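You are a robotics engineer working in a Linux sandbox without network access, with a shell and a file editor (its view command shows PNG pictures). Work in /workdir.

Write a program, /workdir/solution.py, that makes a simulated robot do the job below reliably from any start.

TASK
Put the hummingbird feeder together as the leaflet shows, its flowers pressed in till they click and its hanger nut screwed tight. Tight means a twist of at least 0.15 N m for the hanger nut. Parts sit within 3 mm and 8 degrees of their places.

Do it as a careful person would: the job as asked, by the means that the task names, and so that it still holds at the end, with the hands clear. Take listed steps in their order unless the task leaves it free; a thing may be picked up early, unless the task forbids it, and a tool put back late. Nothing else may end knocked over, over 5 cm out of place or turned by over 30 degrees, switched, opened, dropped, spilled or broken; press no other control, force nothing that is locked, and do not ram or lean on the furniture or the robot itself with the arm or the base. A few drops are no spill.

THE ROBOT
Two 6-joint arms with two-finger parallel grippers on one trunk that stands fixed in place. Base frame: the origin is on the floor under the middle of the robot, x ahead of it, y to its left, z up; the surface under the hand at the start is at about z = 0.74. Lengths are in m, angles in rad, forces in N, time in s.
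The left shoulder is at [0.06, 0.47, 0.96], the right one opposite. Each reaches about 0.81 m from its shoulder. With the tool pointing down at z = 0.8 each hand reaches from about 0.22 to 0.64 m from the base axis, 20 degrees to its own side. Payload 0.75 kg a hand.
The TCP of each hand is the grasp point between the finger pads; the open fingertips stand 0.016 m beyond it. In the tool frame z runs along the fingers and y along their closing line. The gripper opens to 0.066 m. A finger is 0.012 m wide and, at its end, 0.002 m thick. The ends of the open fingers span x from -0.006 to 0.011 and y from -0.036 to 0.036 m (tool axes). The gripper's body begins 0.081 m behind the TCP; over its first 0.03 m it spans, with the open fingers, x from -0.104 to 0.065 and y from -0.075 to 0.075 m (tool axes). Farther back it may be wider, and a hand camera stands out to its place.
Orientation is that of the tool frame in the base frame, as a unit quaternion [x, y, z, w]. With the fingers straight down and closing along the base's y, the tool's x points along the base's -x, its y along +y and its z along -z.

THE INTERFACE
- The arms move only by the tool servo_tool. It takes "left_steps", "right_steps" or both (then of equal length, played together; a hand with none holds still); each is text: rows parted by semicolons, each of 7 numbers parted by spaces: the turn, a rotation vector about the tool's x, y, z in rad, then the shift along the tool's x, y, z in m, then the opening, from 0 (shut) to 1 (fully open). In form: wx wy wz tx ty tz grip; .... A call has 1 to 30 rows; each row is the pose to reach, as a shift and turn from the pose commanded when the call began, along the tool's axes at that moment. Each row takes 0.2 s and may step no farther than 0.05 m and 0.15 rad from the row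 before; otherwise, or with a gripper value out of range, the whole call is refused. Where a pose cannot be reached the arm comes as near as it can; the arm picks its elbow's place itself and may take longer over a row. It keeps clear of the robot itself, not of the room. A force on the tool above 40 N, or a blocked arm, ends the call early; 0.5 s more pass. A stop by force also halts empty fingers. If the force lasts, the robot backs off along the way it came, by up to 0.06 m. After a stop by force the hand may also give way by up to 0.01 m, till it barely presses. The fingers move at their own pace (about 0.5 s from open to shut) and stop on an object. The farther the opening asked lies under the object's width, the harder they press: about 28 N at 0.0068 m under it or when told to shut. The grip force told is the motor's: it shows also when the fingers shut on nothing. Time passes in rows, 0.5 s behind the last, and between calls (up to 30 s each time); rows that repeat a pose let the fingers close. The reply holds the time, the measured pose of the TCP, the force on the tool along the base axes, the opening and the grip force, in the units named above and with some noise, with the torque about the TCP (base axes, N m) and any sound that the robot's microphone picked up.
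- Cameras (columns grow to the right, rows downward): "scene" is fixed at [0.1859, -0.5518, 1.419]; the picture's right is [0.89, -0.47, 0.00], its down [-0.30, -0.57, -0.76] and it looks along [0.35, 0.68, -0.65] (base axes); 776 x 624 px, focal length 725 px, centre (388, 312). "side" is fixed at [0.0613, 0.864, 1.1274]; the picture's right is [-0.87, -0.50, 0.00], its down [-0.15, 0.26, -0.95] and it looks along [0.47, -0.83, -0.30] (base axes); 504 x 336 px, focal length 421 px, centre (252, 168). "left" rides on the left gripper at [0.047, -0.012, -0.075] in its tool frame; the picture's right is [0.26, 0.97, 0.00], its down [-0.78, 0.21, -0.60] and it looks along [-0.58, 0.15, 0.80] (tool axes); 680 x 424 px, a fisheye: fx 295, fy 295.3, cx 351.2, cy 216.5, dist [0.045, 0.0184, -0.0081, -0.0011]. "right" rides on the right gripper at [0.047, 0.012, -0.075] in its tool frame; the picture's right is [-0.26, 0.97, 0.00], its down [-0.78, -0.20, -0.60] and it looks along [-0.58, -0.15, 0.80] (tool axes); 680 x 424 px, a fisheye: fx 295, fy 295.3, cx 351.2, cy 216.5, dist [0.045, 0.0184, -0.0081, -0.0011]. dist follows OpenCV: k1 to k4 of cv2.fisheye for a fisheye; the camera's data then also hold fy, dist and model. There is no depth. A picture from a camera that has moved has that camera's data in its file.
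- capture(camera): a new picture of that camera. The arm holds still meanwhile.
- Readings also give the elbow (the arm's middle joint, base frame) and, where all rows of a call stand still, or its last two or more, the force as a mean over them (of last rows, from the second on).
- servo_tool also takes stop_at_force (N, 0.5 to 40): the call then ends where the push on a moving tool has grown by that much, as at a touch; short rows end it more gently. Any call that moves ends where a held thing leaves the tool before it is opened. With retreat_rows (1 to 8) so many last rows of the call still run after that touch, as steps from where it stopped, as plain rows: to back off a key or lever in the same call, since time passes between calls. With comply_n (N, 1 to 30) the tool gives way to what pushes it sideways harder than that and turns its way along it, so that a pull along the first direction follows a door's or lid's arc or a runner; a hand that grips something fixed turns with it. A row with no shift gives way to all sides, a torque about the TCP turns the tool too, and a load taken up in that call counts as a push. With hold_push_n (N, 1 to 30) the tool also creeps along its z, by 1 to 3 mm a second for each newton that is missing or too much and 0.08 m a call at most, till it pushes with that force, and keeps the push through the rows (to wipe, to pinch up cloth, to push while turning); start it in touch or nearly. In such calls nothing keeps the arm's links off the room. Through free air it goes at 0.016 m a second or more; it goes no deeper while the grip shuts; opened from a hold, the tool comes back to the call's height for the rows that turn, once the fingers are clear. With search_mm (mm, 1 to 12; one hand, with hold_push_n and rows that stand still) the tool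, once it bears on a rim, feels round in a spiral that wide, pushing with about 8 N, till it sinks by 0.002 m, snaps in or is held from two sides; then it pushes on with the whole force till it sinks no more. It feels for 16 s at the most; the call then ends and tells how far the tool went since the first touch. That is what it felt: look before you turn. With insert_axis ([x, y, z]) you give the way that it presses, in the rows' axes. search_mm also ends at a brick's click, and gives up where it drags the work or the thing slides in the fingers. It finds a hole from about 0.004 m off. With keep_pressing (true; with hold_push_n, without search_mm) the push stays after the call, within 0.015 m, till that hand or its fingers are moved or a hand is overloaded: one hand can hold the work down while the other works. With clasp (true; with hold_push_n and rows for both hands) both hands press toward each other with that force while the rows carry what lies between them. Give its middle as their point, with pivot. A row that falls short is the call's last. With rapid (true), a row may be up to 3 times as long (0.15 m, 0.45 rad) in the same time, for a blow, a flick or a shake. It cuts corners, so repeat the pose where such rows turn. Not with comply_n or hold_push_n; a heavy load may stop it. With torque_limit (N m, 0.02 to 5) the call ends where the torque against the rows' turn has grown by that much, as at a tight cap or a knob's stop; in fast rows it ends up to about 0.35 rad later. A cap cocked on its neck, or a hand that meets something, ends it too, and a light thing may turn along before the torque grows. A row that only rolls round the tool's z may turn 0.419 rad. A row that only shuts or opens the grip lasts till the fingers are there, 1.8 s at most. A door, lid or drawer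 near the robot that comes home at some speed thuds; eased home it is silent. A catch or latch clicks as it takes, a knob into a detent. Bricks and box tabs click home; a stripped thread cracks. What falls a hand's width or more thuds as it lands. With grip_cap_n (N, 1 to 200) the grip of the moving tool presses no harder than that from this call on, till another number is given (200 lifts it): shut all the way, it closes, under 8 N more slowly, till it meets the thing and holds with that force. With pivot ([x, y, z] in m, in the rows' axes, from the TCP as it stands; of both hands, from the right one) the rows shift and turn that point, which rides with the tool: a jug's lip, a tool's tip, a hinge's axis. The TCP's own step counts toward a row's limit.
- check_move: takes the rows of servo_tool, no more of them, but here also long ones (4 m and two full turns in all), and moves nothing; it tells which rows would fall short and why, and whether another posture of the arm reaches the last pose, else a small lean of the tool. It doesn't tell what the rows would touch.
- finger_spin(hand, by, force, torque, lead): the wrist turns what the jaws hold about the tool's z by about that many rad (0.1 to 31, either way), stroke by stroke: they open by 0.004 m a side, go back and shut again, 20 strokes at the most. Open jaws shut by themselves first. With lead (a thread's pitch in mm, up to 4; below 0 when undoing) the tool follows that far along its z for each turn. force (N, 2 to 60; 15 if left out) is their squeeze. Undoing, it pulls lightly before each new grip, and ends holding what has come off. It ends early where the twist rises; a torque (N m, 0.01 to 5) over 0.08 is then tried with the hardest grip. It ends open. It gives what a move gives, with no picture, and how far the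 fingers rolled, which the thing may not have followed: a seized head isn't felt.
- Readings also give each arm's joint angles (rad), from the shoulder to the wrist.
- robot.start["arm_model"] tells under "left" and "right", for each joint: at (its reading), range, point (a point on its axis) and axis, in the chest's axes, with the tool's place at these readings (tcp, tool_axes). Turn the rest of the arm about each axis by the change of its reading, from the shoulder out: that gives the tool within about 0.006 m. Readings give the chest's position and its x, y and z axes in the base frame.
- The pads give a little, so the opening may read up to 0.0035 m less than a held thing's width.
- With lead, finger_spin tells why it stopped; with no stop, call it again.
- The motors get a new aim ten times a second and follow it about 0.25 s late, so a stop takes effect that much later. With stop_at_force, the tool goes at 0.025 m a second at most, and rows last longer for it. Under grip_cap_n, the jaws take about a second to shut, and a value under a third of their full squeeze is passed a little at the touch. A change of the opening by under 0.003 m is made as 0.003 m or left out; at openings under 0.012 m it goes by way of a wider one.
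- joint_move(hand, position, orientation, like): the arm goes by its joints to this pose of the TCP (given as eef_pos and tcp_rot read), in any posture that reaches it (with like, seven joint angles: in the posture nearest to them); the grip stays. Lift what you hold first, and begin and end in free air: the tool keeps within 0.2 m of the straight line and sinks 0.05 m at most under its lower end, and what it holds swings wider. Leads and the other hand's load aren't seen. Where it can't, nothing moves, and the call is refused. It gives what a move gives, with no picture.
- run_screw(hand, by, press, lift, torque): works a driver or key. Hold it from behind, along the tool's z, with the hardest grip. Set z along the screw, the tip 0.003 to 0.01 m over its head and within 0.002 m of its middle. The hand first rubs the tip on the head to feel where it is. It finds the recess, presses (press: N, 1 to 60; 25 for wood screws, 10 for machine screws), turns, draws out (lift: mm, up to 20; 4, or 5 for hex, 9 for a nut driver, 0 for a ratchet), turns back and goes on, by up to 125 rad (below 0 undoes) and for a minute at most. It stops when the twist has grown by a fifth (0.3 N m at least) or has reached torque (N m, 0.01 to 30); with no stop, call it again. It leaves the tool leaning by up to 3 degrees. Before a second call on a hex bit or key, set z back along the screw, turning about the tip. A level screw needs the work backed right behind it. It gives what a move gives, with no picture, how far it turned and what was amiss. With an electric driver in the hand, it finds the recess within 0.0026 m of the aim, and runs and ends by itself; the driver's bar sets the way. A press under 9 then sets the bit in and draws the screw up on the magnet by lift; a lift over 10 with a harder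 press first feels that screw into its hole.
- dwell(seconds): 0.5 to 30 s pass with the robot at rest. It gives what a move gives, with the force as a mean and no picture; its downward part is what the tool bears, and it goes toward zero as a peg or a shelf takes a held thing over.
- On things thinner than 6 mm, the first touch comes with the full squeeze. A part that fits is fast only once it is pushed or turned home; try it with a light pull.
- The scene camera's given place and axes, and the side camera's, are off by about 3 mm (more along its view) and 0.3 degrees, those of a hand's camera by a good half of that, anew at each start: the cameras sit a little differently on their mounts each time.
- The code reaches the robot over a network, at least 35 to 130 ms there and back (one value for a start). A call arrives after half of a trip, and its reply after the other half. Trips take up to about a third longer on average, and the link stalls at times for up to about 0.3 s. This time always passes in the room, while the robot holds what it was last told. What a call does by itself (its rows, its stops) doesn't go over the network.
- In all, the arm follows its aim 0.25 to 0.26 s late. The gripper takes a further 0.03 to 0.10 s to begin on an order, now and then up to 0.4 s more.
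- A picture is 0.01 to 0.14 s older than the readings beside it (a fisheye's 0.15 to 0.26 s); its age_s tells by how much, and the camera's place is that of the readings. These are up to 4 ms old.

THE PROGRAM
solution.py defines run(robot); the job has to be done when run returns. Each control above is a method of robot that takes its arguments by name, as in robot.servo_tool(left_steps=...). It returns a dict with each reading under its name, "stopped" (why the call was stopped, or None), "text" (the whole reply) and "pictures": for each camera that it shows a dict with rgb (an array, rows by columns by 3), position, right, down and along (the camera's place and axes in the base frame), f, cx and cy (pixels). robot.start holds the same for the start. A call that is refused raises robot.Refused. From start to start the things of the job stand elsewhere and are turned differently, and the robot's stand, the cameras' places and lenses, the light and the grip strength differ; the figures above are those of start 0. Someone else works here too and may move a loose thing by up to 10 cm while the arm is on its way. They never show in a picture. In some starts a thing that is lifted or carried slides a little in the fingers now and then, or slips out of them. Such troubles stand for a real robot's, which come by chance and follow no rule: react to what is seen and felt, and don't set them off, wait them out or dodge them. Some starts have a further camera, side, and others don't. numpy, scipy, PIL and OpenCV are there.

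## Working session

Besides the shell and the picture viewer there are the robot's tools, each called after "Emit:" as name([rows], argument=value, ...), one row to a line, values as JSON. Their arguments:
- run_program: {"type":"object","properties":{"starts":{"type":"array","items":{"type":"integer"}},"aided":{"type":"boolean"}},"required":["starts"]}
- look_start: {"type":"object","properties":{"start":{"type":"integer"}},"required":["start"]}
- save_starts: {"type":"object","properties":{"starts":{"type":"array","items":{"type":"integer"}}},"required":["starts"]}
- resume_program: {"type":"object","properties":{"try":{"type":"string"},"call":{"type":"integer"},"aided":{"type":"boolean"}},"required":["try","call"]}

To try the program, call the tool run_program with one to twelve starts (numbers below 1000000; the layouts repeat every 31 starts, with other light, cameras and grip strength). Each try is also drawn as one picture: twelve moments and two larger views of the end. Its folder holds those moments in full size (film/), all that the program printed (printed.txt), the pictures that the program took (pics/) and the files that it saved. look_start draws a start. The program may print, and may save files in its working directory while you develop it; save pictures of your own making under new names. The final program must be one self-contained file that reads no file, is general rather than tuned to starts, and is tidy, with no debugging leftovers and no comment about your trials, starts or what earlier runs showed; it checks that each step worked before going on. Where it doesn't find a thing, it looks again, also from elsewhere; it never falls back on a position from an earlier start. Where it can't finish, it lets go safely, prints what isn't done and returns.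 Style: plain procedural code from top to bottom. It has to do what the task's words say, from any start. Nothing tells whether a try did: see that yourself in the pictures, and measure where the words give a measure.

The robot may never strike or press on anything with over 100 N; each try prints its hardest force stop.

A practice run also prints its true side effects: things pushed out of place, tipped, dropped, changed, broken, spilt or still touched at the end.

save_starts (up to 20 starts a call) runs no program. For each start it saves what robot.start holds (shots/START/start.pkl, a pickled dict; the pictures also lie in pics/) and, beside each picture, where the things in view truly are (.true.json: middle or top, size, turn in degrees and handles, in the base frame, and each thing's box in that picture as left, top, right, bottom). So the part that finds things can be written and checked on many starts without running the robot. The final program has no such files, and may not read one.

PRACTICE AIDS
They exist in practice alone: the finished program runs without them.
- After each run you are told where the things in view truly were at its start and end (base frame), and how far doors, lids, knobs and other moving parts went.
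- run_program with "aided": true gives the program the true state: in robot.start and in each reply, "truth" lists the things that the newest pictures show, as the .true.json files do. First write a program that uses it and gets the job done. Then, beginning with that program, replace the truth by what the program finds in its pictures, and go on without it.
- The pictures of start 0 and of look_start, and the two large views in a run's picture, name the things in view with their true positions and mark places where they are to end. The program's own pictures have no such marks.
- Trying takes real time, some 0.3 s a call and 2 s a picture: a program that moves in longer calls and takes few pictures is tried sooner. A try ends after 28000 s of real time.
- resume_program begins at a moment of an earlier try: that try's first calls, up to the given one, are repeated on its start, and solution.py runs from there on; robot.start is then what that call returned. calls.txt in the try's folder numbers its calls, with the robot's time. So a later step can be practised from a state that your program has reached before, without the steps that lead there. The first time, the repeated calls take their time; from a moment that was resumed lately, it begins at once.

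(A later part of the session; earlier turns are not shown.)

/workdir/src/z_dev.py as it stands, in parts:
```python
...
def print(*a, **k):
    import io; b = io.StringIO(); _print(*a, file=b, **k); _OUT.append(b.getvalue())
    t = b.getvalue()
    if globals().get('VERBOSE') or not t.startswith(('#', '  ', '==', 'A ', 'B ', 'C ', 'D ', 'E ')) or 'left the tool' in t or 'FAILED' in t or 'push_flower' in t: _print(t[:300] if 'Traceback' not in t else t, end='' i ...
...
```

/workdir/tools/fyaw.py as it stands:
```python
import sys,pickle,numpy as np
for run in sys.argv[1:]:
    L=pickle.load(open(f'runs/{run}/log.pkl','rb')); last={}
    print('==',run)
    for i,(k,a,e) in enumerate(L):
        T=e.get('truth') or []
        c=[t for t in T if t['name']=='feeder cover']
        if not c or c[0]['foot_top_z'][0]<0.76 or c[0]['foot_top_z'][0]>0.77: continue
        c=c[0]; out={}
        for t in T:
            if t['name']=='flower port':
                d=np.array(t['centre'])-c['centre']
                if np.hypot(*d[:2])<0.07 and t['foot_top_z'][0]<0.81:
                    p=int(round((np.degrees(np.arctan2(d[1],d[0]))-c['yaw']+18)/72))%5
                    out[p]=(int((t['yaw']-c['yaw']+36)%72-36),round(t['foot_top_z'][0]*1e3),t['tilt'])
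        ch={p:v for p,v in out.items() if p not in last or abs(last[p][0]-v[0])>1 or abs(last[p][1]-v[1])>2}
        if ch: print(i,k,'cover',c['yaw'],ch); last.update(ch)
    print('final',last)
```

```bash
cd /workdir; cat src/z_dev.py; ls runs | tail -30; ls tools
```

```text
# ================================================================ DEV ONLY
import pickle as _pk, time as _time, traceback as _tb
np.set_printoptions(precision=1, suppress=True, linewidth=170)
_LOG, _VIEWS, _TRUTH = [], [], {}
_N = [0]
_print = print
_OUT = []
def print(*a, **k):
    import io; b = io.StringIO(); _print(*a, file=b, **k); _OUT.append(b.getvalue())
    t = b.getvalue()
    if globals().get('VERBOSE') or not t.startswith(('#', '  ', '==', 'A ', 'B ', 'C ', 'D ', 'E ')) or 'left the tool' in t or 'FAILED' in t or 'push_flower' in t: _print(t[:300] if 'Traceback' not in t else t, end='' if t[:300].endswith('\n') else '\n')
class _Proxy:
    def __init__(s, r): s._r = r; s.start = r.start; s.Refused = r.Refused; s._note('start', {}, r.start)
    def _note(s, k, a, d):
        for c, p in d.get('pictures', {}).items(): p['tag'] = '%03d_%s' % (_N[0], c)
        e = {x: v for x, v in d.items() if x != 'pictures'}
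        e['pics'] = {c: {x: v for x, v in p.items() if x != 'rgb'} for c, p in d.get('pictures', {}).items()}
        _LOG.append((k, a, e))
        if d.get('truth'):
            _TRUTH.clear()
            for t in d['truth']: _TRUTH.setdefault(t['name'], []).append(t)
        extra = [l for l in d.get('text', '').split('\n') if not l.startswith(('clock', 'left_', 'right_', 'chest', 'truth')) and 'joints allow' not in l]
        if k not in ('start', 'capture') and (d.get('stopped') or any(extra)): print('   [%d %s] %s' % (_N[0], k, ' | '.join(extra)[:400]))
    def __getattr__(s, k):
        def f(**a):
            d = getattr(s._r, k)(**a); _N[0] += 1; s._note(k, a, d); return d
        return f
_make_view, _fit = make_view, fit
def make_view(picture):
    v = _make_view(picture); v['dev'] = {'rgb': picture['rgb'], 'tag': picture.get('tag'), 'fits': {}}; _VIEWS.append(v['dev']); return v
def fit(view, kind, guess, *a, **k):
    r = _fit(view, kind, guess, *a, **k)
    fits = view['dev']['fits']; uv0 = pixels(view, r['pose'][1]); key = (kind, int(uv0[0] // 60), int(uv0[1] // 60)) if kind == 'flower' else kind
    if key not in fits or fits[key]['score'] < r['score'] + 0.03:
        pts, ac, off, found, shown = measure_edges(view, kind, r['pose'], 2)
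        fits[key] = {'score': r['score'], 'uv': pixels(view, pts), 'ok': found & (abs(off) < 1), 'shown': shown, 'kind': kind, 'pose': r['pose'], 'cam': (view['axes'], view['eye'])}
    return r
def tr(name, near=None):
    ts = _TRUTH.get(name, [])
    if near is not None: ts = sorted(ts, key=lambda t: np.linalg.norm(np.array(t['centre']) - near))[:1]
    return ' '.join('%s c%s foot%.3f yaw%.0f tilt%s' % (name, t['centre'], t['foot_top_z'][0], t['yaw'], t['tilt']) for t in ts)
def st(hand, tag=''):
    p = tool(hand)
    print('#%d %s %s t%.0f tcp%s tilt%s lift%.1f F%s w%.1f' % (_N[0], tag, hand['name'], hand['reading']['clock'], p[1] * 1e3, hand['tilt'] / DEG, hand['lift'] * 1e3, read(hand, 'contact_force'), read(hand, 'gripper_width') * 1e3))
def save_state(name, hands, world):
    _pk.dump(([{k: v for k, v in h.items() if k not in ('robot', 'view')} for h in hands], world), open(name + '.pkl', 'wb')); print('== state', name, 'at call', _N[0])
def load_state(path, robot):
    hands, world = _pk.load(open(path, 'rb'))
    for h in hands:
        h['robot'] = robot; h.setdefault('slack', np.zeros(3)); h.setdefault('clicked', False)
        if 'left_eef_pos' in robot.start: note(h, robot.start)
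        else: note(h, h['reading'])
    return hands, world
_NAMES = {'dish': 'feeder dish', 'cover': 'feeder cover', 'cup': 'ant moat cup', 'nut': 'hanger nut', 'flower': 'flower port', 'holder': 'flower holder'}
_KIND = [None]
def _true(kind, near):
    ts = sorted(_TRUTH.get(_NAMES[kind], []), key=lambda t: np.linalg.norm(np.array(t['centre']) - near))
    return ts[0] if ts else None
def _tstr(kind, near):
    t = _true(kind, near)
    return 'true none' if not t else 'true %s tilt%s' % (np.array([*t['centre'][:2], t['foot_top_z'][0]]) * 1e3, t['tilt'])
def _wrap(name, after, before=None):
    if name not in globals(): return
    f = globals()[name]
    def g(*a, **k):
        if before: before(*a, **k)
        r = f(*a, **k); after(r, *a, **k); return r
    globals()[name] = g
def _score(kind):
    return ' '.join('%.2f' % f['score'] for f in _VIEWS[-1]['fits'].values() if f['kind'].endswith(kind))
def _rel(hand, kind, seat):
    """estimated and true offset of the held part from its seat, in the arm's plane"""
    p = held_pose(hand); A = arm_plane(hand); t = _true(kind, p[1]); c = _true('dish' if kind == 'cover' else 'cover', seat)
    s = 'est %s tilt %.1f' % ((p[1] - seat) @ A * 1e3, lean(p[0][:, 2]) / DEG)
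    if t and c:
        q = np.array(c['centre'])
        if kind == 'flower': q = min(q + heading((c['yaw'] - 18) * DEG + np.arange(5) * FIFTH) * PORT_RADIUS, key=lambda x: flat_distance(x, t['centre']))
        d = np.array(t['centre']) - q; d[2] = t['foot_top_z'][0] - seat[2]
        s += ' true %s tilt %s ERR %s %s' % (d @ A * 1e3, t['tilt'], kind, (p[1] - seat - d) @ A * 1e3)
    return s
_wrap('locate', lambda r, hands, world, kind, *a: print('#%d locate %s %s %s sc %s %s lift %.1f tilt %s' % (_N[0], kind, r[0]['name'], r[1][1] * 1e3, _score(kind), _tstr(kind, r[1][1]), r[0]['lift'] * 1e3, r[0]['tilt'][:2] / DEG)))
_wrap('is_seated', lambda r, view, world, kind, port=0: print('   seated?', kind, port, r, _score(kind)))
_wrap('push_flower', lambda r, *a: print('#%d push_flower' % _N[0], r))
_wrap('reach', lambda r, hand, kind, part, axes: print('#%d  reach %s tilt %.0f %s sc %s' % (_N[0], kind, lean(-axes[:, 2]) / DEG, 'FAILED' if r is None else place(invert(tool(hand)), r[1] + UP * GRASP_HEIGHT[kind]) * 1e3, _score(kind))))
def _refit_before(hand, kind, view=None): hand['dev held'] = hand['grasped']; _KIND[0] = kind
_wrap('refit', lambda r, hand, kind, view=None: print('#%d  refit %s w%.1f %s d%s rot%s sc %s / cover %s' % (_N[0], kind, read(hand, 'gripper_width') * 1e3, r, (hand['held'][1] - hand['dev held'][1]) * 1e3, turn_vector(hand['held'][0] @ hand['dev held'][0].T) / DEG, _score(kind), _score('cover'))), _refit_before)
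_wrap('lower_onto', lambda r, hand, seat, yaw, touch: print('#%d  lowered %s %s end %s' % (_N[0], _KIND[0], r, (held_pose(hand)[1] - seat) @ arm_plane(hand) * 1e3)), lambda hand, seat, yaw, touch: print('#%d  hover %s' % (_N[0], _rel(hand, _KIND[0], seat))))
def _yaws():
    y = [(_true(k, 0) or {}).get('yaw', np.nan) for k in ('nut', 'dish')]
    return 'rel %.0f dish %.0f' % (wrap(y[0] - y[1], 360), y[1])
def _roll_after(r, hand, angle, step, **o):
    if o: print('#%d   roll %.2f j7 %.2f z%.1f Fz %.1f Tz %.2f w%.1f g%.0f' % (_N[0], angle, read(hand, 'joint angles')[6], tool(hand)[1][2] * 1e3, read(hand, 'contact_force')[2], read(hand, 'torque')[2], read(hand, 'gripper_width') * 1e3, read(hand, 'gripper_force')))
_wrap('roll', _roll_after)
_wrap('measure_nut', lambda r, hand, nut, facing: print('#%d  nut %s sc %s %s %s' % (_N[0], None if r is None else '%s yaw %.0f/%s' % (r[1] * 1e3, bearing(r[0][:, 0]) / DEG % 180, (_true('nut', 0) or {}).get('yaw', 0) % 180), _score('nut'), _tstr('nut', nut[1]), _yaws())))
for _n in ('survey', 'fit_cover', 'fit_flowers', 'fit_on_rod', 'screw_nut'):
    _wrap(_n, lambda r, hands, world, *a, _n=_n: (world.__setitem__('dev stage', _n + ''.join(a)), save_state(_n + ''.join(a), hands, world)))
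def _probe(r, hands, world):
    if not PROBE or not _TRUTH: return
    hand = choose_hand(hands, world["cover"][1]); facing = outward(hand, world["cover"][1])
    print('PROBE start', _yaws())
    nut = measure_nut(hand, approach_nut(hand, world, facing), facing)
    if nut is None: return
    grip_ring(hand, nut, facing); press(hand, 28); s = ''
    for k in range(9):
        play(hand, [[0, 0, 0.04, 0, 0, 0]] * 2, hold_push_n=28)
        y = _yaws().split(); s += ' %.2f/%s/%s' % (read(hand, 'torque')[2], y[1], y[3])
        if read(hand, 'torque')[2] > 0.5: break
    print('PROBE', s); let_go(hand, 0.042); rise(hand, 0.06)
PROBE = True
_wrap('screw_nut', _probe)
_run = run
def run(robot):
    try:
        p = _Proxy(robot); _run(p)
        if robot.start.get('truth'): p.capture(camera='scene'); print('END', _yaws())
    except Exception: print(_tb.format_exc())
    _pk.dump(_LOG, open('log.pkl', 'wb'))
    _pk.dump([{k: v for k, v in d.items() if k != 'rgb'} for d in _VIEWS], open('fits.pkl', 'wb'))
    open('dev.txt', 'w').write(''.join(_OUT))
022_start0
023_start0
024_start0
025_start0
026_start0
027_start0
028_start1
028_start2
028_start3
028_start4
029_start1
029_start2
029_start4
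029_start5
030_start2
031_start2
032_start2
033_start6
033_start7
033_start8
033_start9
034_start8
035_start10
035_start11
035_start12
035_start13
035_start14
035_start15
035_start16
035_start17
an2.py
band.py
body.py
cal.py
cal_cn.py
cal_cover.py
cal_dish.py
cal_finger.py
cal_flower.py
cal_flower2.py
cal_scale.py
cal_show.py
ch.py
drift.py
dump.py
fric.py
fyaw.py
grid.py
grips.py
kin.py
lag.py
mont.py
ov.py
plot.py
rng.py
slips.py
steps.py
summ.py
t_find.py
t_scene.py
tau.py
vis.py
```

```bash
cd /workdir; for r in runs/033_start{6,7,8,9} runs/035_start1{0,1,2,3,4,5,6,7}; do echo $r; grep -n "roll 0.85" -B3 $r/dev.txt | grep -E "roll|servo_tool" | cut -c1-230 | tail -4; grep -E "^PROBE" $r/dev.txt | cut -c1-200; done; python3 tools/fyaw.py runs/033_start* runs/035_start* 2>&1 | tail -14
```

```text
runs/033_start6
106-   [562 servo_tool] stopped in row 14 (right hand): the torque grew by the amount asked; the commanded pose is now the measured one
107-#562   roll 3.12 j7 1.49 z868.7 Fz 0.8 Tz -0.12 w3.2 g23
108-   [564 servo_tool] stopped in row 7 (right hand): the torque grew by the amount asked; the commanded pose is now the measured one
109:#564   roll 0.85 j7 1.63 z866.8 Fz 5.0 Tz 0.00 w4.3 g23
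runs/033_start7
105-   [529 servo_tool] stopped in row 12 (left hand): the torque grew by the amount asked; the commanded pose is now the measured one
106-#529   roll 3.16 j7 -1.13 z871.6 Fz 0.7 Tz -0.10 w0.0 g31
107-   [531 servo_tool] stopped in row 4 (left hand): the torque grew by the amount asked; the commanded pose is now the measured one
108:#531   roll 0.85 j7 -1.18 z871.2 Fz -0.1 Tz -0.04 w0.0 g31
runs/033_start8
112-   [582 servo_tool] stopped in row 13 (left hand): the torque grew by the amount asked; the commanded pose is now the measured one
113-#582   roll 3.20 j7 -1.20 z870.2 Fz 0.9 Tz -0.10 w2.9 g33
114-   [584 servo_tool] stopped in row 4 (left hand): the torque grew by the amount asked; the commanded pose is now the measured one
115:#584   roll 0.85 j7 -1.26 z868.9 Fz 3.5 Tz 0.00 w3.2 g33
runs/033_start9
107-   [536 servo_tool] stopped in row 10 (right hand): the torque grew by the amount asked; the commanded pose is now the measured one
108-#536   roll 3.18 j7 0.50 z870.9 Fz 2.2 Tz -0.10 w3.1 g27
109-   [538 servo_tool] stopped in row 11 (right hand): the torque grew by the amount asked; the commanded pose is now the measured one
110:#538   roll 0.85 j7 0.78 z868.2 Fz 1.2 Tz -0.02 w3.4 g27
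runs/035_start10
105-   [540 servo_tool] stopped in row 13 (left hand): the torque grew by the amount asked; the commanded pose is now the measured one
106-#540   roll 3.16 j7 -1.34 z868.0 Fz -0.4 Tz -0.13 w2.9 g34
107-   [542 servo_tool] stopped in row 5 (left hand): the torque grew by the amount asked; the commanded pose is now the measured one
108:#542   roll 0.85 j7 -1.44 z867.8 Fz 4.2 Tz -0.05 w3.8 g32
PROBE start rel -107 dish -31
PROBE  0.17/-105/-31 0.33/-105/-31 0.39/-107/-31 0.39/-109/-31 0.51/-111/-31
runs/035_start11
116-   [618 servo_tool] stopped in row 13 (left hand): the torque grew by the amount asked; the commanded pose is now the measured one
117-#618   roll 3.17 j7 -1.43 z869.8 Fz 1.2 Tz -0.13 w3.2 g29
118-   [620 servo_tool] stopped in row 8 (left hand): the torque grew by the amount asked; the commanded pose is now the measured one
119:#620   roll 0.85 j7 -1.61 z870.4 Fz 4.7 Tz 0.00 w3.7 g29
PROBE start rel -31 dish -114
PROBE  0.22/-31/-116 0.25/-32/-116 0.32/-32/-116 0.40/-32/-117 0.43/-34/-117 0.39/-34/-118 0.49/-36/-118 0.55/-38/-118
runs/035_start12
105-   [568 servo_tool] stopped in row 14 (left hand): the torque grew by the amount asked; the commanded pose is now the measured one
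106-#568   roll 3.15 j7 -1.48 z869.6 Fz 0.6 Tz -0.17 w2.9 g28
107-   [570 servo_tool] stopped in row 4 (left hand): the torque grew by the amount asked; the commanded pose is now the measured one
108:#570   roll 0.85 j7 -1.55 z868.7 Fz 4.3 Tz -0.04 w4.2 g28
PROBE start rel -34 dish -115
PROBE  0.29/-33/-116 0.37/-34/-116 0.43/-34/-116 0.47/-34/-116 0.47/-35/-116 0.50/-35/-116 0.54/-37/-116
runs/035_start13
110-   [539 servo_tool] stopped in row 13 (left hand): the torque grew by the amount asked; the commanded pose is now the measured one
111-#539   roll 3.14 j7 -1.31 z868.1 Fz 1.8 Tz -0.21 w3.2 g26
112-   [541 servo_tool] stopped in row 6 (left hand): the torque grew by the amount asked; the commanded pose is now the measured one
113:#541   roll 0.85 j7 -1.44 z868.3 Fz 3.3 Tz 0.04 w3.6 g26
PROBE start rel -31 dish -109
PROBE  0.09/-31/-109 0.27/-31/-109 0.33/-32/-109 0.32/-32/-109 0.34/-34/-109 0.47/-36/-109 0.46/-36/-109 0.49/-37/-109 0.48/-38/-109
runs/035_start14
109-   [560 servo_tool] stopped in row 11 (right hand): the torque grew by the amount asked; the commanded pose is now the measured one
110-#560   roll 3.18 j7 0.79 z867.5 Fz 0.5 Tz -0.13 w3.4 g25
111-   [562 servo_tool] stopped in row 5 (right hand): the torque grew by the amount asked; the commanded pose is now the measured one
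112:#562   roll 0.85 j7 0.86 z867.6 Fz 2.9 Tz -0.01 w3.6 g24
PROBE start rel -52 dish -110
PROBE  0.41/-53/-112 0.47/-55/-112 0.48/-57/-112 0.48/-59/-112 0.47/-60/-112 0.52/-61/-113
runs/035_start15
109-   [534 servo_tool] stopped in row 13 (left hand): the torque grew by the amount asked; the commanded pose is now the measured one
110-#534   roll 3.15 j7 -1.25 z868.2 Fz 0.2 Tz -0.15 w2.9 g33
111-   [536 servo_tool] stopped in row 5 (left hand): the torque grew by the amount asked; the commanded pose is now the measured one
112:#536   roll 0.85 j7 -1.33 z867.7 Fz 3.2 Tz -0.03 w3.4 g33
PROBE start rel -1 dish -133
PROBE  0.33/-2/-133 0.49/-4/-133 0.50/-6/-133 0.43/-7/-134 0.43/-9/-134 0.48/-10/-134 0.47/-11/-134 0.54/-13/-134
runs/035_start16
109-   [553 servo_tool] stopped in row 11 (left hand): the torque grew by the amount asked; the commanded pose is now the measured one
110-#553   roll 3.16 j7 -0.84 z870.6 Fz 0.8 Tz -0.14 w2.6 g33
111-   [555 servo_tool] stopped in row 5 (left hand): the torque grew by the amount asked; the commanded pose is now the measured one
112:#555   roll 0.85 j7 -0.92 z869.5 Fz 3.8 Tz -0.05 w3.3 g33
PROBE start rel -9 dish -106
PROBE  0.29/-10/-105 0.35/-11/-106 0.45/-13/-106 0.44/-15/-106 0.42/-17/-106 0.54/-19/-106
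runs/035_start17
117-   [570 servo_tool] stopped in row 13 (left hand): the torque grew by the amount asked; the commanded pose is now the measured one
118-#570   roll 3.15 j7 -1.23 z872.6 Fz -0.3 Tz -0.13 w0.0 g33
119-   [572 servo_tool] stopped in row 6 (left hand): the torque grew by the amount asked; the commanded pose is now the measured one
120:#572   roll 0.85 j7 -1.33 z872.5 Fz -0.8 Tz -0.12 w0.0 g33
PROBE start rel -55 dish -78
PROBE  0.27/-55/-78 0.36/-56/-78 0.43/-59/-78 0.46/-61/-78 0.45/-63/-78 0.46/-65/-78 0.55/-67/-78
Traceback (most recent call last):
  File "/workdir/tools/fyaw.py", line 3, in <module>
    L=pickle.load(open(f'runs/{run}/log.pkl','rb')); last={}
                  ~~~~^^^^^^^^^^^^^^^^^^^^^^^^^^^^
FileNotFoundError: [Errno 2] No such file or directory: 'runs/runs/033_start6/log.pkl'
```

```bash
cd /workdir; cat tools/slips.py; cat tools/fyaw.py; python3 tools/fyaw.py 033_start{6,7,8,9} 035_start1{0,1,2,3,4,5,6,7} 2>&1 | tail -14; ls runs/035_start10; cat runs/035_start10/printed.txt | tail -12
```

```text
# slides of held parts relative to the hand (by truth), per run
import sys,pickle,glob,numpy as np
from scipy.spatial.transform import Rotation as R
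np.set_printoptions(precision=1,suppress=True,linewidth=200)
runs=sorted(sum([glob.glob('runs/%s*'%r) for r in sys.argv[1:]],[]))
for run in runs:
    try: L=pickle.load(open(run+'/log.pkl','rb'))
    except: continue
    out=[]; lifts=0
    for h in ('left','right'):
        prev=None; t0=None
        for i,(k,a,e) in enumerate(L):
            if h+'_eef_pos' not in e or not e.get('truth'): continue
            if h+'_steps' not in a: continue
            shut=float(a[h+'_steps'].split()[-1])==0
            if not shut: prev=None; t0=None; continue
            p=np.array(e[h+'_eef_pos']); M=R.from_quat(e[h+'_tcp_rot']).as_matrix()
            if 'left the tool' in (e.get('stopped') or ''): out.append('  %d %s DROP %s after %.1fs at %s'%(i,h,prev and prev[0],e['clock']-(t0 or 0),p*1e3))
            T=[t for t in e['truth'] if 'holder' not in t['name'] and 'leaflet' not in t['name']]
            w=e[h+'_gripper_width']
            nm='dish' if 0.0035<w<0.008 else 'flower' if .018<w<.0237 else 'nut' if .0237<=w<.027 else 'cover' if .027<=w<.033 else 'cup' if w>.04 else None
            if prev: nm=prev[0]
            T=[t for t in T if nm and nm in t['name']]
            if not T: continue
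            t=min(T,key=lambda t:np.linalg.norm(np.array(t['centre'])-p))
            if np.linalg.norm(np.array(t['centre'])-p)>0.07: continue
            rel=(np.array(t['centre'])-p)@M*1e3
            if t0 is None: t0=e['clock']; lifts+=1
            elif 'hold_push_n' not in a and not prev[3] and np.linalg.norm(rel-prev[1])>2.9: out.append('  %d %s slide %s %s after %.1fs, moved %s w %.1f->%.1f tilt %s'%(i,h,nm,rel-prev[1],e['clock']-t0,(p-prev[2])*1e3,prev[4]*1e3,w*1e3,t['tilt']))
            prev=nm,rel,p,'hold_push_n' in a,w
    print(run,'lifts',lifts); print('\n'.join(out)) if out else 0
import sys,pickle,numpy as np
for run in sys.argv[1:]:
    L=pickle.load(open(f'runs/{run}/log.pkl','rb')); last={}
    print('==',run)
    for i,(k,a,e) in enumerate(L):
        T=e.get('truth') or []
        c=[t for t in T if t['name']=='feeder cover']
        if not c or c[0]['foot_top_z'][0]<0.76 or c[0]['foot_top_z'][0]>0.77: continue
        c=c[0]; out={}
        for t in T:
            if t['name']=='flower port':
                d=np.array(t['centre'])-c['centre']
                if np.hypot(*d[:2])<0.07 and t['foot_top_z'][0]<0.81:
                    p=int(round((np.degrees(np.arctan2(d[1],d[0]))-c['yaw']+18)/72))%5
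                    out[p]=(int((t['yaw']-c['yaw']+36)%72-36),round(t['foot_top_z'][0]*1e3),t['tilt'])
        ch={p:v for p,v in out.items() if p not in last or abs(last[p][0]-v[0])>1 or abs(last[p][1]-v[1])>2}
        if ch: print(i,k,'cover',c['yaw'],ch); last.update(ch)
    print('final',last)
245 servo_tool cover -136.0 {1: (1, 773, 1)}
271 servo_tool cover -136.0 {0: (0, 804, 6)}
273 servo_tool cover -136.0 {0: (-1, 792, 2)}
274 servo_tool cover -136.0 {0: (-1, 787, 2)}
276 servo_tool cover -136.0 {0: (-1, 784, 3)}
278 servo_tool cover -137.0 {0: (0, 780, 2)}
281 servo_tool cover -137.0 {0: (0, 798, 2)}
282 servo_tool cover -137.0 {0: (0, 806, 3)}
284 servo_tool cover -137.0 {0: (0, 792, 2)}
285 servo_tool cover -137.0 {0: (0, 785, 2)}
287 servo_tool cover -137.0 {0: (0, 782, 3)}
288 servo_tool cover -137.0 {0: (0, 779, 3)}
289 servo_tool cover -137.0 {0: (1, 772, 2)}
final {3: (0, 771, 3), 2: (-1, 773, 2), 4: (1, 772, 0), 1: (1, 773, 1), 0: (1, 772, 2)}
calls.txt
dev.txt
film
film.png
fit_cover.pkl
fit_flowers.pkl
fit_on_rodcup.pkl
fit_on_rodnut.pkl
fits.pkl
log.pkl
pics
printed.txt
screw_nut.pkl
solution.py
survey.pkl
PROBE start rel -107 dish -31
PROBE  0.17/-105/-31 0.33/-105/-31 0.39/-107/-31 0.39/-109/-31 0.51/-111/-31
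The feeder is put together.
END rel -111 dish -33
```

```bash
cd /workdir; cat > tools/moves.py <<'EOF'
# when does someone else move a thing (by truth)?
import sys,pickle,glob,numpy as np
np.set_printoptions(precision=0,suppress=True,linewidth=200)
runs=sorted(sum([glob.glob('runs/%s*'%r) for r in sys.argv[1:]],[]))
for run in runs:
    try: L=pickle.load(open(run+'/log.pkl','rb'))
    except: continue
    last={}; out=[]; tcp={}
    for i,(k,a,e) in enumerate(L):
        for h in ('left','right'):
            if h+'_eef_pos' in e: tcp[h]=np.array(e[h+'_eef_pos'])
        for t in e.get('truth') or []:
            n=t['name']
            if n=='flower port': continue
            c=np.array(t['centre'])
            if n in last:
                c0,i0,tcp0,y0=last[n]
                d=np.linalg.norm((c-c0)[:2])
                near=min(np.linalg.norm(p-c0) for p in tcp0.values()); near1=min(np.linalg.norm(p-c) for p in tcp.values())
                if d>0.012 and abs(c[2]-c0[2])<0.003 and not (near<0.075 and near1<0.075):
                    out.append('  call %d-%d t%.0f %s by %s yaw %.0f hand at %.0f->%.0f'%(i0,i,e.get('clock',-1),n,(c-c0)[:2]*1e3,t['yaw']-y0,near*1e3,near1*1e3))
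            last[n]=c,i,dict(tcp),t['yaw']
    print(run,len(L)); print('\n'.join(out[:4])) if out else 0
EOF
python3 tools/moves.py 02[0-9] 033 035; python3 tools/slips.py 027 028 029 033 035; for r in 033_start{6,7,8,9} 035_start1{0,1,2,3,4,5,6,7}; do python3 tools/fyaw.py $r | tail -1; done
```

```text
runs/020_start0 266
runs/021_start0 6
runs/022_start0 438
  call 16-17 t25 feeder dish by [ 65. -34.] yaw 1 hand at 110->102
runs/023_start0 138
runs/024_start0 78
runs/025_start0 42
  call 31-32 t736 feeder cover by [  4. -13.] yaw -27 hand at 77->69
runs/026_start0 60
runs/027_start0 203
runs/028_start1 200
runs/028_start2 95
runs/028_start3 565
  call 36-37 t-1 feeder dish by [ 73. -31.] yaw 0 hand at 131->179
runs/028_start4 137
runs/029_start1 727
runs/029_start2 728
  call 10-11 t-1 feeder dish by [-4. 55.] yaw 0 hand at 124->125
runs/029_start4 749
runs/029_start5 851
runs/033_start6 571
runs/033_start7 538
runs/033_start8 591
  call 15-16 t24 feeder dish by [30. 51.] yaw 2 hand at 110->90
runs/033_start9 545
runs/035_start10 573
  call 10-11 t16 feeder dish by [ 44. -19.] yaw 1 hand at 442->143
  call 11-12 t-1 feeder dish by [ 45. -20.] yaw 0 hand at 143->175
runs/035_start11 654
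runs/035_start12 605
runs/035_start13 577
runs/035_start14 593
  call 19-20 t-1 feeder dish by [ 46. -63.] yaw -2 hand at 110->144
  call 588-589 t826 feeder dish by [  0. -16.] yaw -1 hand at 79->82
  call 588-589 t826 feeder cover by [  1. -16.] yaw 0 hand at 86->89
runs/035_start15 571
  call 14-15 t23 feeder dish by [-71.  18.] yaw -1 hand at 126->132
runs/035_start16 587
  call 15-16 t24 feeder dish by [38. 38.] yaw 5 hand at 111->87
runs/035_start17 606
runs/027_start0 lifts 0
runs/028_start1 lifts 5
  57 left slide cover [ 1.6 -2.8 -0.3] after 7.1s, moved [-268.9 -302.5    8.8] w 29.8->29.8 tilt 1
  154 right slide flower [-1.3 -2.9  1.5] after 8.4s, moved [-24.1 239.3   1.8] w 20.2->19.8 tilt 3
runs/028_start2 lifts 3
  91 right slide flower [-8.6  0.2 -1. ] after 5.8s, moved [  1.6 197.7   0.4] w 21.5->21.5 tilt 4
  93 right slide flower [ 4.3 -5.7  4. ] after 11.9s, moved [ -43.6 -518.9  117.7] w 21.5->21.5 tilt 21
runs/028_start3 lifts 11
  24 left slide dish [ 6.6  2.2 32.3] after 1.3s, moved [ 0.8  0.5 33. ] w 4.8->6.3 tilt 0
  26 left DROP dish after 3.0s at [529.4  83.9 859.3]
  53 left slide dish [  7.3 -12.2  -5.4] after 6.2s, moved [-309.9  -67.1    6. ] w 4.5->4.5 tilt 3
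  116 left slide cover [-3.8 -7.2  0.8] after 7.4s, moved [-245.5 -319.2    0.5] w 30.5->30.5 tilt 3
  151 right slide flower [ 2.7 -2.6 -1.2] after 5.8s, moved [-140.1  141.8    7.2] w 21.6->21.6 tilt 4
  181 right slide flower [ 1.8 -3.6 -1. ] after 5.8s, moved [-122.7  128.5    4.2] w 21.4->21.4 tilt 3
  215 right slide flower [-0.1 -5.5 -2.6] after 6.6s, moved [-211.7  227.3   -2.8] w 20.9->20.9 tilt 3
  248 right slide flower [ 0.5 -4.1 -0.7] after 5.9s, moved [-163.2  178.9   -1.8] w 22.0->21.8 tilt 3
  279 right slide flower [-0.5 -6.9 -1.7] after 6.8s, moved [-217.3  262.8   -6. ] w 21.1->21.1 tilt 8
  310 right slide cup [ 0.4 -5.4 -1.9] after 6.4s, moved [-258.1  148.4    4.1] w 46.6->46.6 tilt 3
  344 right slide nut [-3.9 -8.  -3.1] after 7.3s, moved [-305.1  213.8    1.9] w 24.5->24.5 tilt 5
runs/028_start4 lifts 4
  30 left slide dish [ 2.4 -3.7 -0.7] after 5.6s, moved [-239.5   51.4    3.7] w 4.6->4.6 tilt 1
  63 left slide cover [-2.7 -3.2  1.6] after 6.1s, moved [-149.1 -210.8    9.6] w 28.6->28.6 tilt 2
  133 right slide flower [ 3.   1.  -1.6] after 7.1s, moved [-82.3 277.4   2.6] w 22.9->22.9 tilt 0
  135 right slide flower [ 0.5 -2.4  2. ] after 13.6s, moved [  17.5 -603.5  106.4] w 22.9->22.8 tilt 42
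runs/029_start1 lifts 9
  98 left slide flower [3.4 2.5 2.2] after 6.2s, moved [-33.3 200.    3.2] w 21.8->21.8 tilt 2
runs/029_start2 lifts 9
  127 right slide flower [-6.8  2.  -0.5] after 5.8s, moved [-104.4  223.5    1.6] w 22.9->22.9 tilt 1
  178 right slide flower [-4.4  0.5 -1.2] after 5.8s, moved [-34.  205.5   1.1] w 21.5->21.5 tilt 3
  208 right slide flower [-4.7  1.6 -1.9] after 6.5s, moved [-155.9  265.6   -0.1] w 22.9->22.9 tilt 1
  237 right slide flower [-3.6  0.8 -1.4] after 6.3s, moved [-128.8  260.4    0.3] w 22.6->22.6 tilt 3
  276 right slide cup [ 1.6  4.9 -1.3] after 7.2s, moved [-352.8  168.9   48.8] w 46.6->46.6 tilt 1
  307 right slide nut [-5.2  3.2 -1.1] after 6.3s, moved [-190.5  180.4   59.9] w 26.3->26.3 tilt 0
runs/029_start4 lifts 9
  27 left slide dish [ 1.4 -4.9 -2.1] after 5.6s, moved [-230.6   47.8    4.1] w 4.6->4.6 tilt 2
  61 left slide cover [-2.1 -2.5  0.3] after 6.1s, moved [-149.6 -206.7   11.3] w 28.6->28.6 tilt 2
  165 left slide flower [ 9.3 -3.7 -5.8] after 6.8s, moved [-41.1 245.    7.3] w 23.1->23.1 tilt 3
  197 right slide flower [ 3.1 -1.7 -2. ] after 7.1s, moved [-99.5 285.3   1.1] w 22.7->22.7 tilt 2
  231 right slide flower [ 2.5 -0.3 -1.6] after 6.7s, moved [-75.8 172.9   5.1] w 22.3->22.2 tilt 2
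  313 right slide nut [-1.2 -2.3 -3.4] after 8.2s, moved [-396.9  334.9   50.4] w 24.2->24.2 tilt 2
runs/029_start5 lifts 9
  130 right slide flower [-5.8 -0.2 -0.2] after 6.2s, moved [-136.6  248.2    5.8] w 22.3->22.0 tilt 4
  163 right slide flower [-2.8 -1.5  1.4] after 6.0s, moved [-29.3 149.2   4.2] w 20.6->20.6 tilt 4
  224 right slide flower [-3.7  0.3 -2.2] after 6.4s, moved [-163.6  258.5   -1. ] w 21.6->21.6 tilt 6
  292 right slide flower [-3.4 -1.  -2.3] after 6.2s, moved [-111.5  273.    -4.8] w 21.6->21.6 tilt 4
  327 right slide cup [-3.2  0.9 -5.1] after 6.7s, moved [-332.1  119.1   47. ] w 46.6->46.6 tilt 2
  364 right slide nut [-1.1  1.8 -3.2] after 7.7s, moved [-344.8  297.8   48.8] w 24.2->24.2 tilt 5
runs/033_start6 lifts 9
  58 left slide cover [ 0.3 -3.1 -0.6] after 7.1s, moved [-171.4 -363.7    2.4] w 29.6->29.6 tilt 2
  304 right slide cup [3.5 2.4 0.2] after 6.3s, moved [-279.4   94.3   38.6] w 45.9->45.9 tilt 1
  349 right slide nut [-0.2  2.8 -1.8] after 6.6s, moved [-260.   164.9   41.3] w 26.2->26.2 tilt 1
runs/033_start7 lifts 9
  62 left slide cover [-0.7 -4.3  0.7] after 6.1s, moved [-182.7 -223.5   11.7] w 28.4->28.4 tilt 1
  104 left slide flower [ 2.5  1.4 -0.8] after 5.7s, moved [-37.  213.    3.3] w 21.2->21.2 tilt 2
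  135 left slide flower [13.5  7.1 -1.3] after 6.9s, moved [-97.1 227.2   7.8] w 22.7->22.7 tilt 1
  168 left slide flower [11.8  7.1 -1.5] after 7.0s, moved [-10.1 213.4   3.8] w 22.9->22.9 tilt 1
  204 right slide flower [14.2  7.7 -6.8] after 7.0s, moved [-77.4 247.3   4.3] w 22.7->22.7 tilt 5
  258 right slide flower [3.8 1.3 0.7] after 3.2s, moved [-1.4 -1.3 83.1] w 22.9->22.9 tilt 2
  259 right slide flower [14.9  8.5 -8.4] after 7.0s, moved [-32.8 266.7   2.6] w 22.9->22.9 tilt 4
  261 right slide flower [ 0.4 -3.5  0.9] after 9.0s, moved [ -0.4  27.5 -65.9] w 22.9->22.9 tilt 3
  263 right slide flower [-1.5  2.1 -1.6] after 12.0s, moved [ -4.2  -4.  -10.7] w 22.9->22.9 tilt 3
  302 right slide cup [ 6.7 -1.6 -6.3] after 6.7s, moved [-296.   217.4   54.6] w 45.7->45.7 tilt 3
  348 right slide nut [ 7.7 -8.4  5.8] after 7.5s, moved [-297.8  317.8   52.9] w 24.7->24.7 tilt 5
runs/033_start8 lifts 10
  34 left DROP dish after 5.0s at [384.4  90.4 887. ]
  94 left slide cover [2.2 2.4 2.6] after 6.6s, moved [-178.3 -323.5    0.4] w 28.5->28.3 tilt 4
  135 left slide flower [-4.1  0.3  1.6] after 6.3s, moved [-35.9 150.    1.2] w 22.6->22.6 tilt 2
  168 left slide flower [-3.7  2.1  2.1] after 6.3s, moved [-113.9  215.1    6.3] w 23.0->23.0 tilt 2
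  200 right slide flower [-12.1   4.4  -3.2] after 6.0s, moved [-26.3 183.2   2.8] w 22.4->22.1 tilt 6
  235 right slide flower [-11.8   2.3  -2.2] after 6.2s, moved [-120.   258.4    0.2] w 23.0->23.0 tilt 3
  267 right slide flower [ 3.5  0.8 -2.6] after 6.2s, moved [-63.7 270.3   3.6] w 21.9->21.8 tilt 2
  324 right slide cup [3.7 7.1 1.6] after 6.3s, moved [-271.7  112.7   38.8] w 46.4->46.4 tilt 3
  373 right slide nut [ 2.3  5.8 -1.6] after 6.4s, moved [-215.3  218.9   47.6] w 24.3->24.3 tilt 2
runs/033_start9 lifts 9
  26 left slide dish [-1.4 -3.3 -1.7] after 5.9s, moved [-173.4 -148.9   11.5] w 4.8->4.8 tilt 1
  59 left slide cover [-0.4 -6.6 -1.4] after 7.7s, moved [-194.1 -377.9   -2.2] w 30.1->30.1 tilt 0
runs/035_start10 lifts 9
  29 left slide dish [ 6.3 -2.   0.5] after 5.6s, moved [-250.8  -11.4    1.3] w 4.4->4.4 tilt 1
  107 right slide flower [-6.5  1.1  2.6] after 5.8s, moved [-84.9 175.9   6.3] w 22.7->22.7 tilt 3
  140 right slide flower [-5.7 -0.3  1.8] after 5.5s, moved [-41.4 189.    6. ] w 22.3->22.1 tilt 3
  174 right slide flower [-4.9  0.8  0.9] after 5.8s, moved [-133.6  230.5    3.6] w 22.9->22.9 tilt 2
  208 right slide flower [-5.   2.  -0.7] after 5.8s, moved [-69.6 218.8  -0.5] w 21.8->21.8 tilt 4
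  250 right slide flower [-4.2  3.3  0.7] after 6.0s, moved [-116.5  261.9   -3.4] w 21.8->21.8 tilt 2
  286 right slide cup [-0.4  3.5  0.9] after 5.8s, moved [-208.5   93.7   47.8] w 46.6->46.6 tilt 1
  324 right slide nut [ 2.2  5.4 -0.3] after 5.6s, moved [-164.2  155.    42. ] w 24.4->24.4 tilt 1
runs/035_start11 lifts 11
  31 left slide dish [-0.4  3.4  1.5] after 4.5s, moved [-129.1  -47.5   -0.3] w 4.6->4.6 tilt 2
  63 left slide cover [-1.   6.5  2.3] after 6.6s, moved [-167.5 -323.8    4.3] w 29.3->29.3 tilt 4
  67 left slide cover [ 0.6 -6.8 -3.3] after 17.4s, moved [169.2 321.7   1.5] w 29.3->29.1 tilt 4
  99 left slide cover [-0.4  6.9  2.1] after 6.7s, moved [-172.9 -321.1    0.1] w 28.3->28.3 tilt 4
  103 left slide cover [ 0.2 -6.7 -3. ] after 17.3s, moved [172.8 320.    5.8] w 28.3->28.3 tilt 4
  135 left slide cover [-0.   6.4  3.5] after 6.6s, moved [-161.2 -320.     1.5] w 29.3->29.3 tilt 4
  177 left slide flower [-16.9  -3.6  -3.6] after 6.6s, moved [-76.7 183.    0.6] w 23.1->23.1 tilt 5
  217 right slide flower [-7.8 -0.2  1.2] after 6.2s, moved [-132.4  208.2    4.2] w 22.5->22.5 tilt 4
  259 right slide flower [-7.7  0.9 -0. ] after 6.3s, moved [-55.7 214.5   6.1] w 21.6->21.5 tilt 2
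  391 right slide cup [-3.   2.2  1.3] after 5.7s, moved [-197.7  140.5   62.4] w 46.0->46.0 tilt 1
  449 right slide nut [-0.2  4.5  1.6] after 6.7s, moved [-247.8  244.5   56.9] w 24.4->24.4 tilt 1
runs/035_start12 lifts 9
  26 left slide dish [-0.4  3.1  0.3] after 5.5s, moved [-217.   -89.1    4.1] w 4.7->4.7 tilt 2
  61 left slide cover [ 1.   3.4 -0.3] after 7.4s, moved [-196.1 -395.7   -0.4] w 29.3->29.3 tilt 3
  102 right slide flower [ 2.1  1.8 -2.5] after 5.2s, moved [-133.6   93.1    3.9] w 22.2->22.2 tilt 3
  140 right slide flower [ 3.   1.3 -3.3] after 5.1s, moved [-88.7 106.9   6.2] w 21.6->21.6 tilt 2
  180 right slide flower [ 2.5 -0.5 -3.8] after 6.2s, moved [-196.3  159.8   -0.7] w 23.0->23.0 tilt 2
  218 right slide flower [ 2.4  0.9 -2.1] after 5.5s, moved [-129.2  149.9    6. ] w 22.8->22.8 tilt 3
  258 right slide flower [ 1.9 -1.7 -3.9] after 6.2s, moved [-201.4  197.2   -0.8] w 21.4->21.4 tilt 3
  315 right slide cup [-5.  -5.6  1.1] after 6.7s, moved [-344.9   66.1   45.6] w 46.4->46.4 tilt 2
  347 right slide nut [-0.2 -3.9 -2.3] after 6.7s, moved [-266.6  248.8   53.6] w 24.5->24.5 tilt 2
runs/035_start13 lifts 9
  57 left slide cover [-1.6 -1.1  2.5] after 6.8s, moved [ -78.3 -328.9    2.5] w 29.8->29.8 tilt 2
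  96 right slide flower [ 5.5 -1.5 -2.3] after 5.6s, moved [-13.8 178.6   5.9] w 22.4->22.4 tilt 4
  139 right slide flower [ 5.  -2.  -1.4] after 6.2s, moved [-89.3 237.9   4.5] w 23.2->23.2 tilt 0
  178 right slide flower [ 3.8 -0.9 -1.5] after 5.7s, moved [-34.9 213.9   8. ] w 22.4->22.4 tilt 5
  210 right slide flower [ 2.1 -2.5 -1.6] after 6.5s, moved [-145.2  296.    -1.6] w 21.6->21.6 tilt 4
  250 right slide flower [ 2.6 -1.8 -1.7] after 6.4s, moved [-118.4  293.1   -0.9] w 21.4->21.2 tilt 6
  302 right slide cup [ 0.6 -2.7 -1.4] after 6.0s, moved [-203.8  166.6   57.8] w 47.0->47.0 tilt 2
  336 right slide nut [ 0.2 -3.3 -1.5] after 7.0s, moved [-265.8  279.7   54.5] w 24.6->24.6 tilt 3
runs/035_start14 lifts 9
  47 left slide dish [-2.4 -1.1 -2.3] after 5.8s, moved [-255.4  -37.     6.6] w 4.6->4.6 tilt 3
runs/035_start15 lifts 9
  108 right slide flower [-2.  -4.9  4.9] after 6.9s, moved [-77.6 167.1   4.8] w 22.7->22.4 tilt 4
  171 right slide flower [ 0.2 -1.4 -3.1] after 3.2s, moved [ 0.1 -0.4 86. ] w 22.4->21.1 tilt 1
  172 right slide flower [-0.7  2.3  1.8] after 6.5s, moved [-174.5  251.3    0.7] w 21.1->21.1 tilt 3
  254 right slide flower [-0.8  2.6  1.8] after 6.9s, moved [-204.9  282.5   -2.4] w 22.4->22.4 tilt 3
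runs/035_start16 lifts 9
  76 left slide cover [0.4 6.1 0.1] after 7.6s, moved [-281.2 -367.3    9.9] w 28.5->28.5 tilt 4
  150 right slide flower [ 0.7 -3.   0.9] after 6.0s, moved [-195.2  156.1    1.9] w 20.7->20.7 tilt 5
  226 right slide flower [ 6.9  1.5 -0.3] after 6.2s, moved [-238.   180.7   10.3] w 22.9->22.2 tilt 10
  228 right slide flower [-0.9 -3.1  0. ] after 8.1s, moved [ 11.4  21.8 -81. ] w 22.2->22.2 tilt 9
  270 right slide flower [ 0.8 -3.3 -0.5] after 6.0s, moved [-201.3  193.2   -0.5] w 21.8->21.5 tilt 2
  308 right slide cup [ 2.4 -2.9  2.3] after 6.2s, moved [-294.7   79.2   48.1] w 45.9->45.9 tilt 2
  341 right slide nut [ 2.6 -4.2  6.1] after 7.1s, moved [-342.4  195.    47.4] w 25.2->25.2 tilt 3
runs/035_start17 lifts 9
  182 right slide flower [-1.3  1.9 -2.6] after 6.2s, moved [-166.3  227.1    2.8] w 21.6->21.6 tilt 2
  269 right slide flower [-0.2  2.  -2.2] after 6.3s, moved [-138.9  255.8    0.7] w 21.6->21.6 tilt 8
  345 right slide nut [ 1.9  1.3 -2. ] after 6.6s, moved [-207.9  240.8   43.4] w 24.5->24.5 tilt 1
final {3: (-4, 772, 4), 2: (-7, 772, 2), 4: (0, 773, 0), 1: (-1, 773, 0), 0: (-2, 772, 3)}
final {3: (-1, 773, 1), 4: (-1, 772, 0), 2: (-1, 773, 2), 0: (1, 772, 5), 1: (2, 773, 2)}
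final {3: (1, 773, 1), 4: (2, 772, 0), 2: (-1, 770, 7), 0: (-1, 773, 0), 1: (-1, 773, 2)}
final {3: (7, 773, 1), 4: (0, 772, 0), 2: (2, 772, 5), 0: (0, 773, 2), 1: (-3, 772, 4)}
final {4: (0, 772, 4), 3: (0, 772, 4), 0: (0, 773, 1), 2: (-1, 772, 1), 1: (1, 772, 0)}
final {3: (-2, 772, 4), 4: (1, 772, 3), 2: (-2, 771, 2), 0: (-3, 772, 3), 1: (0, 773, 2)}
final {3: (4, 772, 4), 2: (4, 772, 3), 4: (-1, 773, 1), 1: (1, 772, 5), 0: (0, 772, 0)}
final {3: (-1, 773, 2), 4: (1, 773, 1), 2: (1, 772, 4), 0: (2, 773, 2), 1: (1, 772, 0)}
final {3: (4, 772, 6), 4: (0, 772, 0), 2: (-1, 773, 2), 0: (-3, 772, 1), 1: (-1, 773, 3)}
final {3: (1, 772, 0), 2: (1, 772, 3), 4: (1, 772, 0), 1: (3, 772, 0), 0: (0, 773, 2)}
final {3: (0, 773, 1), 4: (-5, 772, 5), 2: (-1, 773, 0), 0: (-4, 772, 0), 1: (1, 773, 1)}
final {3: (0, 771, 3), 2: (-1, 773, 2), 4: (1, 772, 0), 1: (1, 773, 1), 0: (1, 772, 2)}
```

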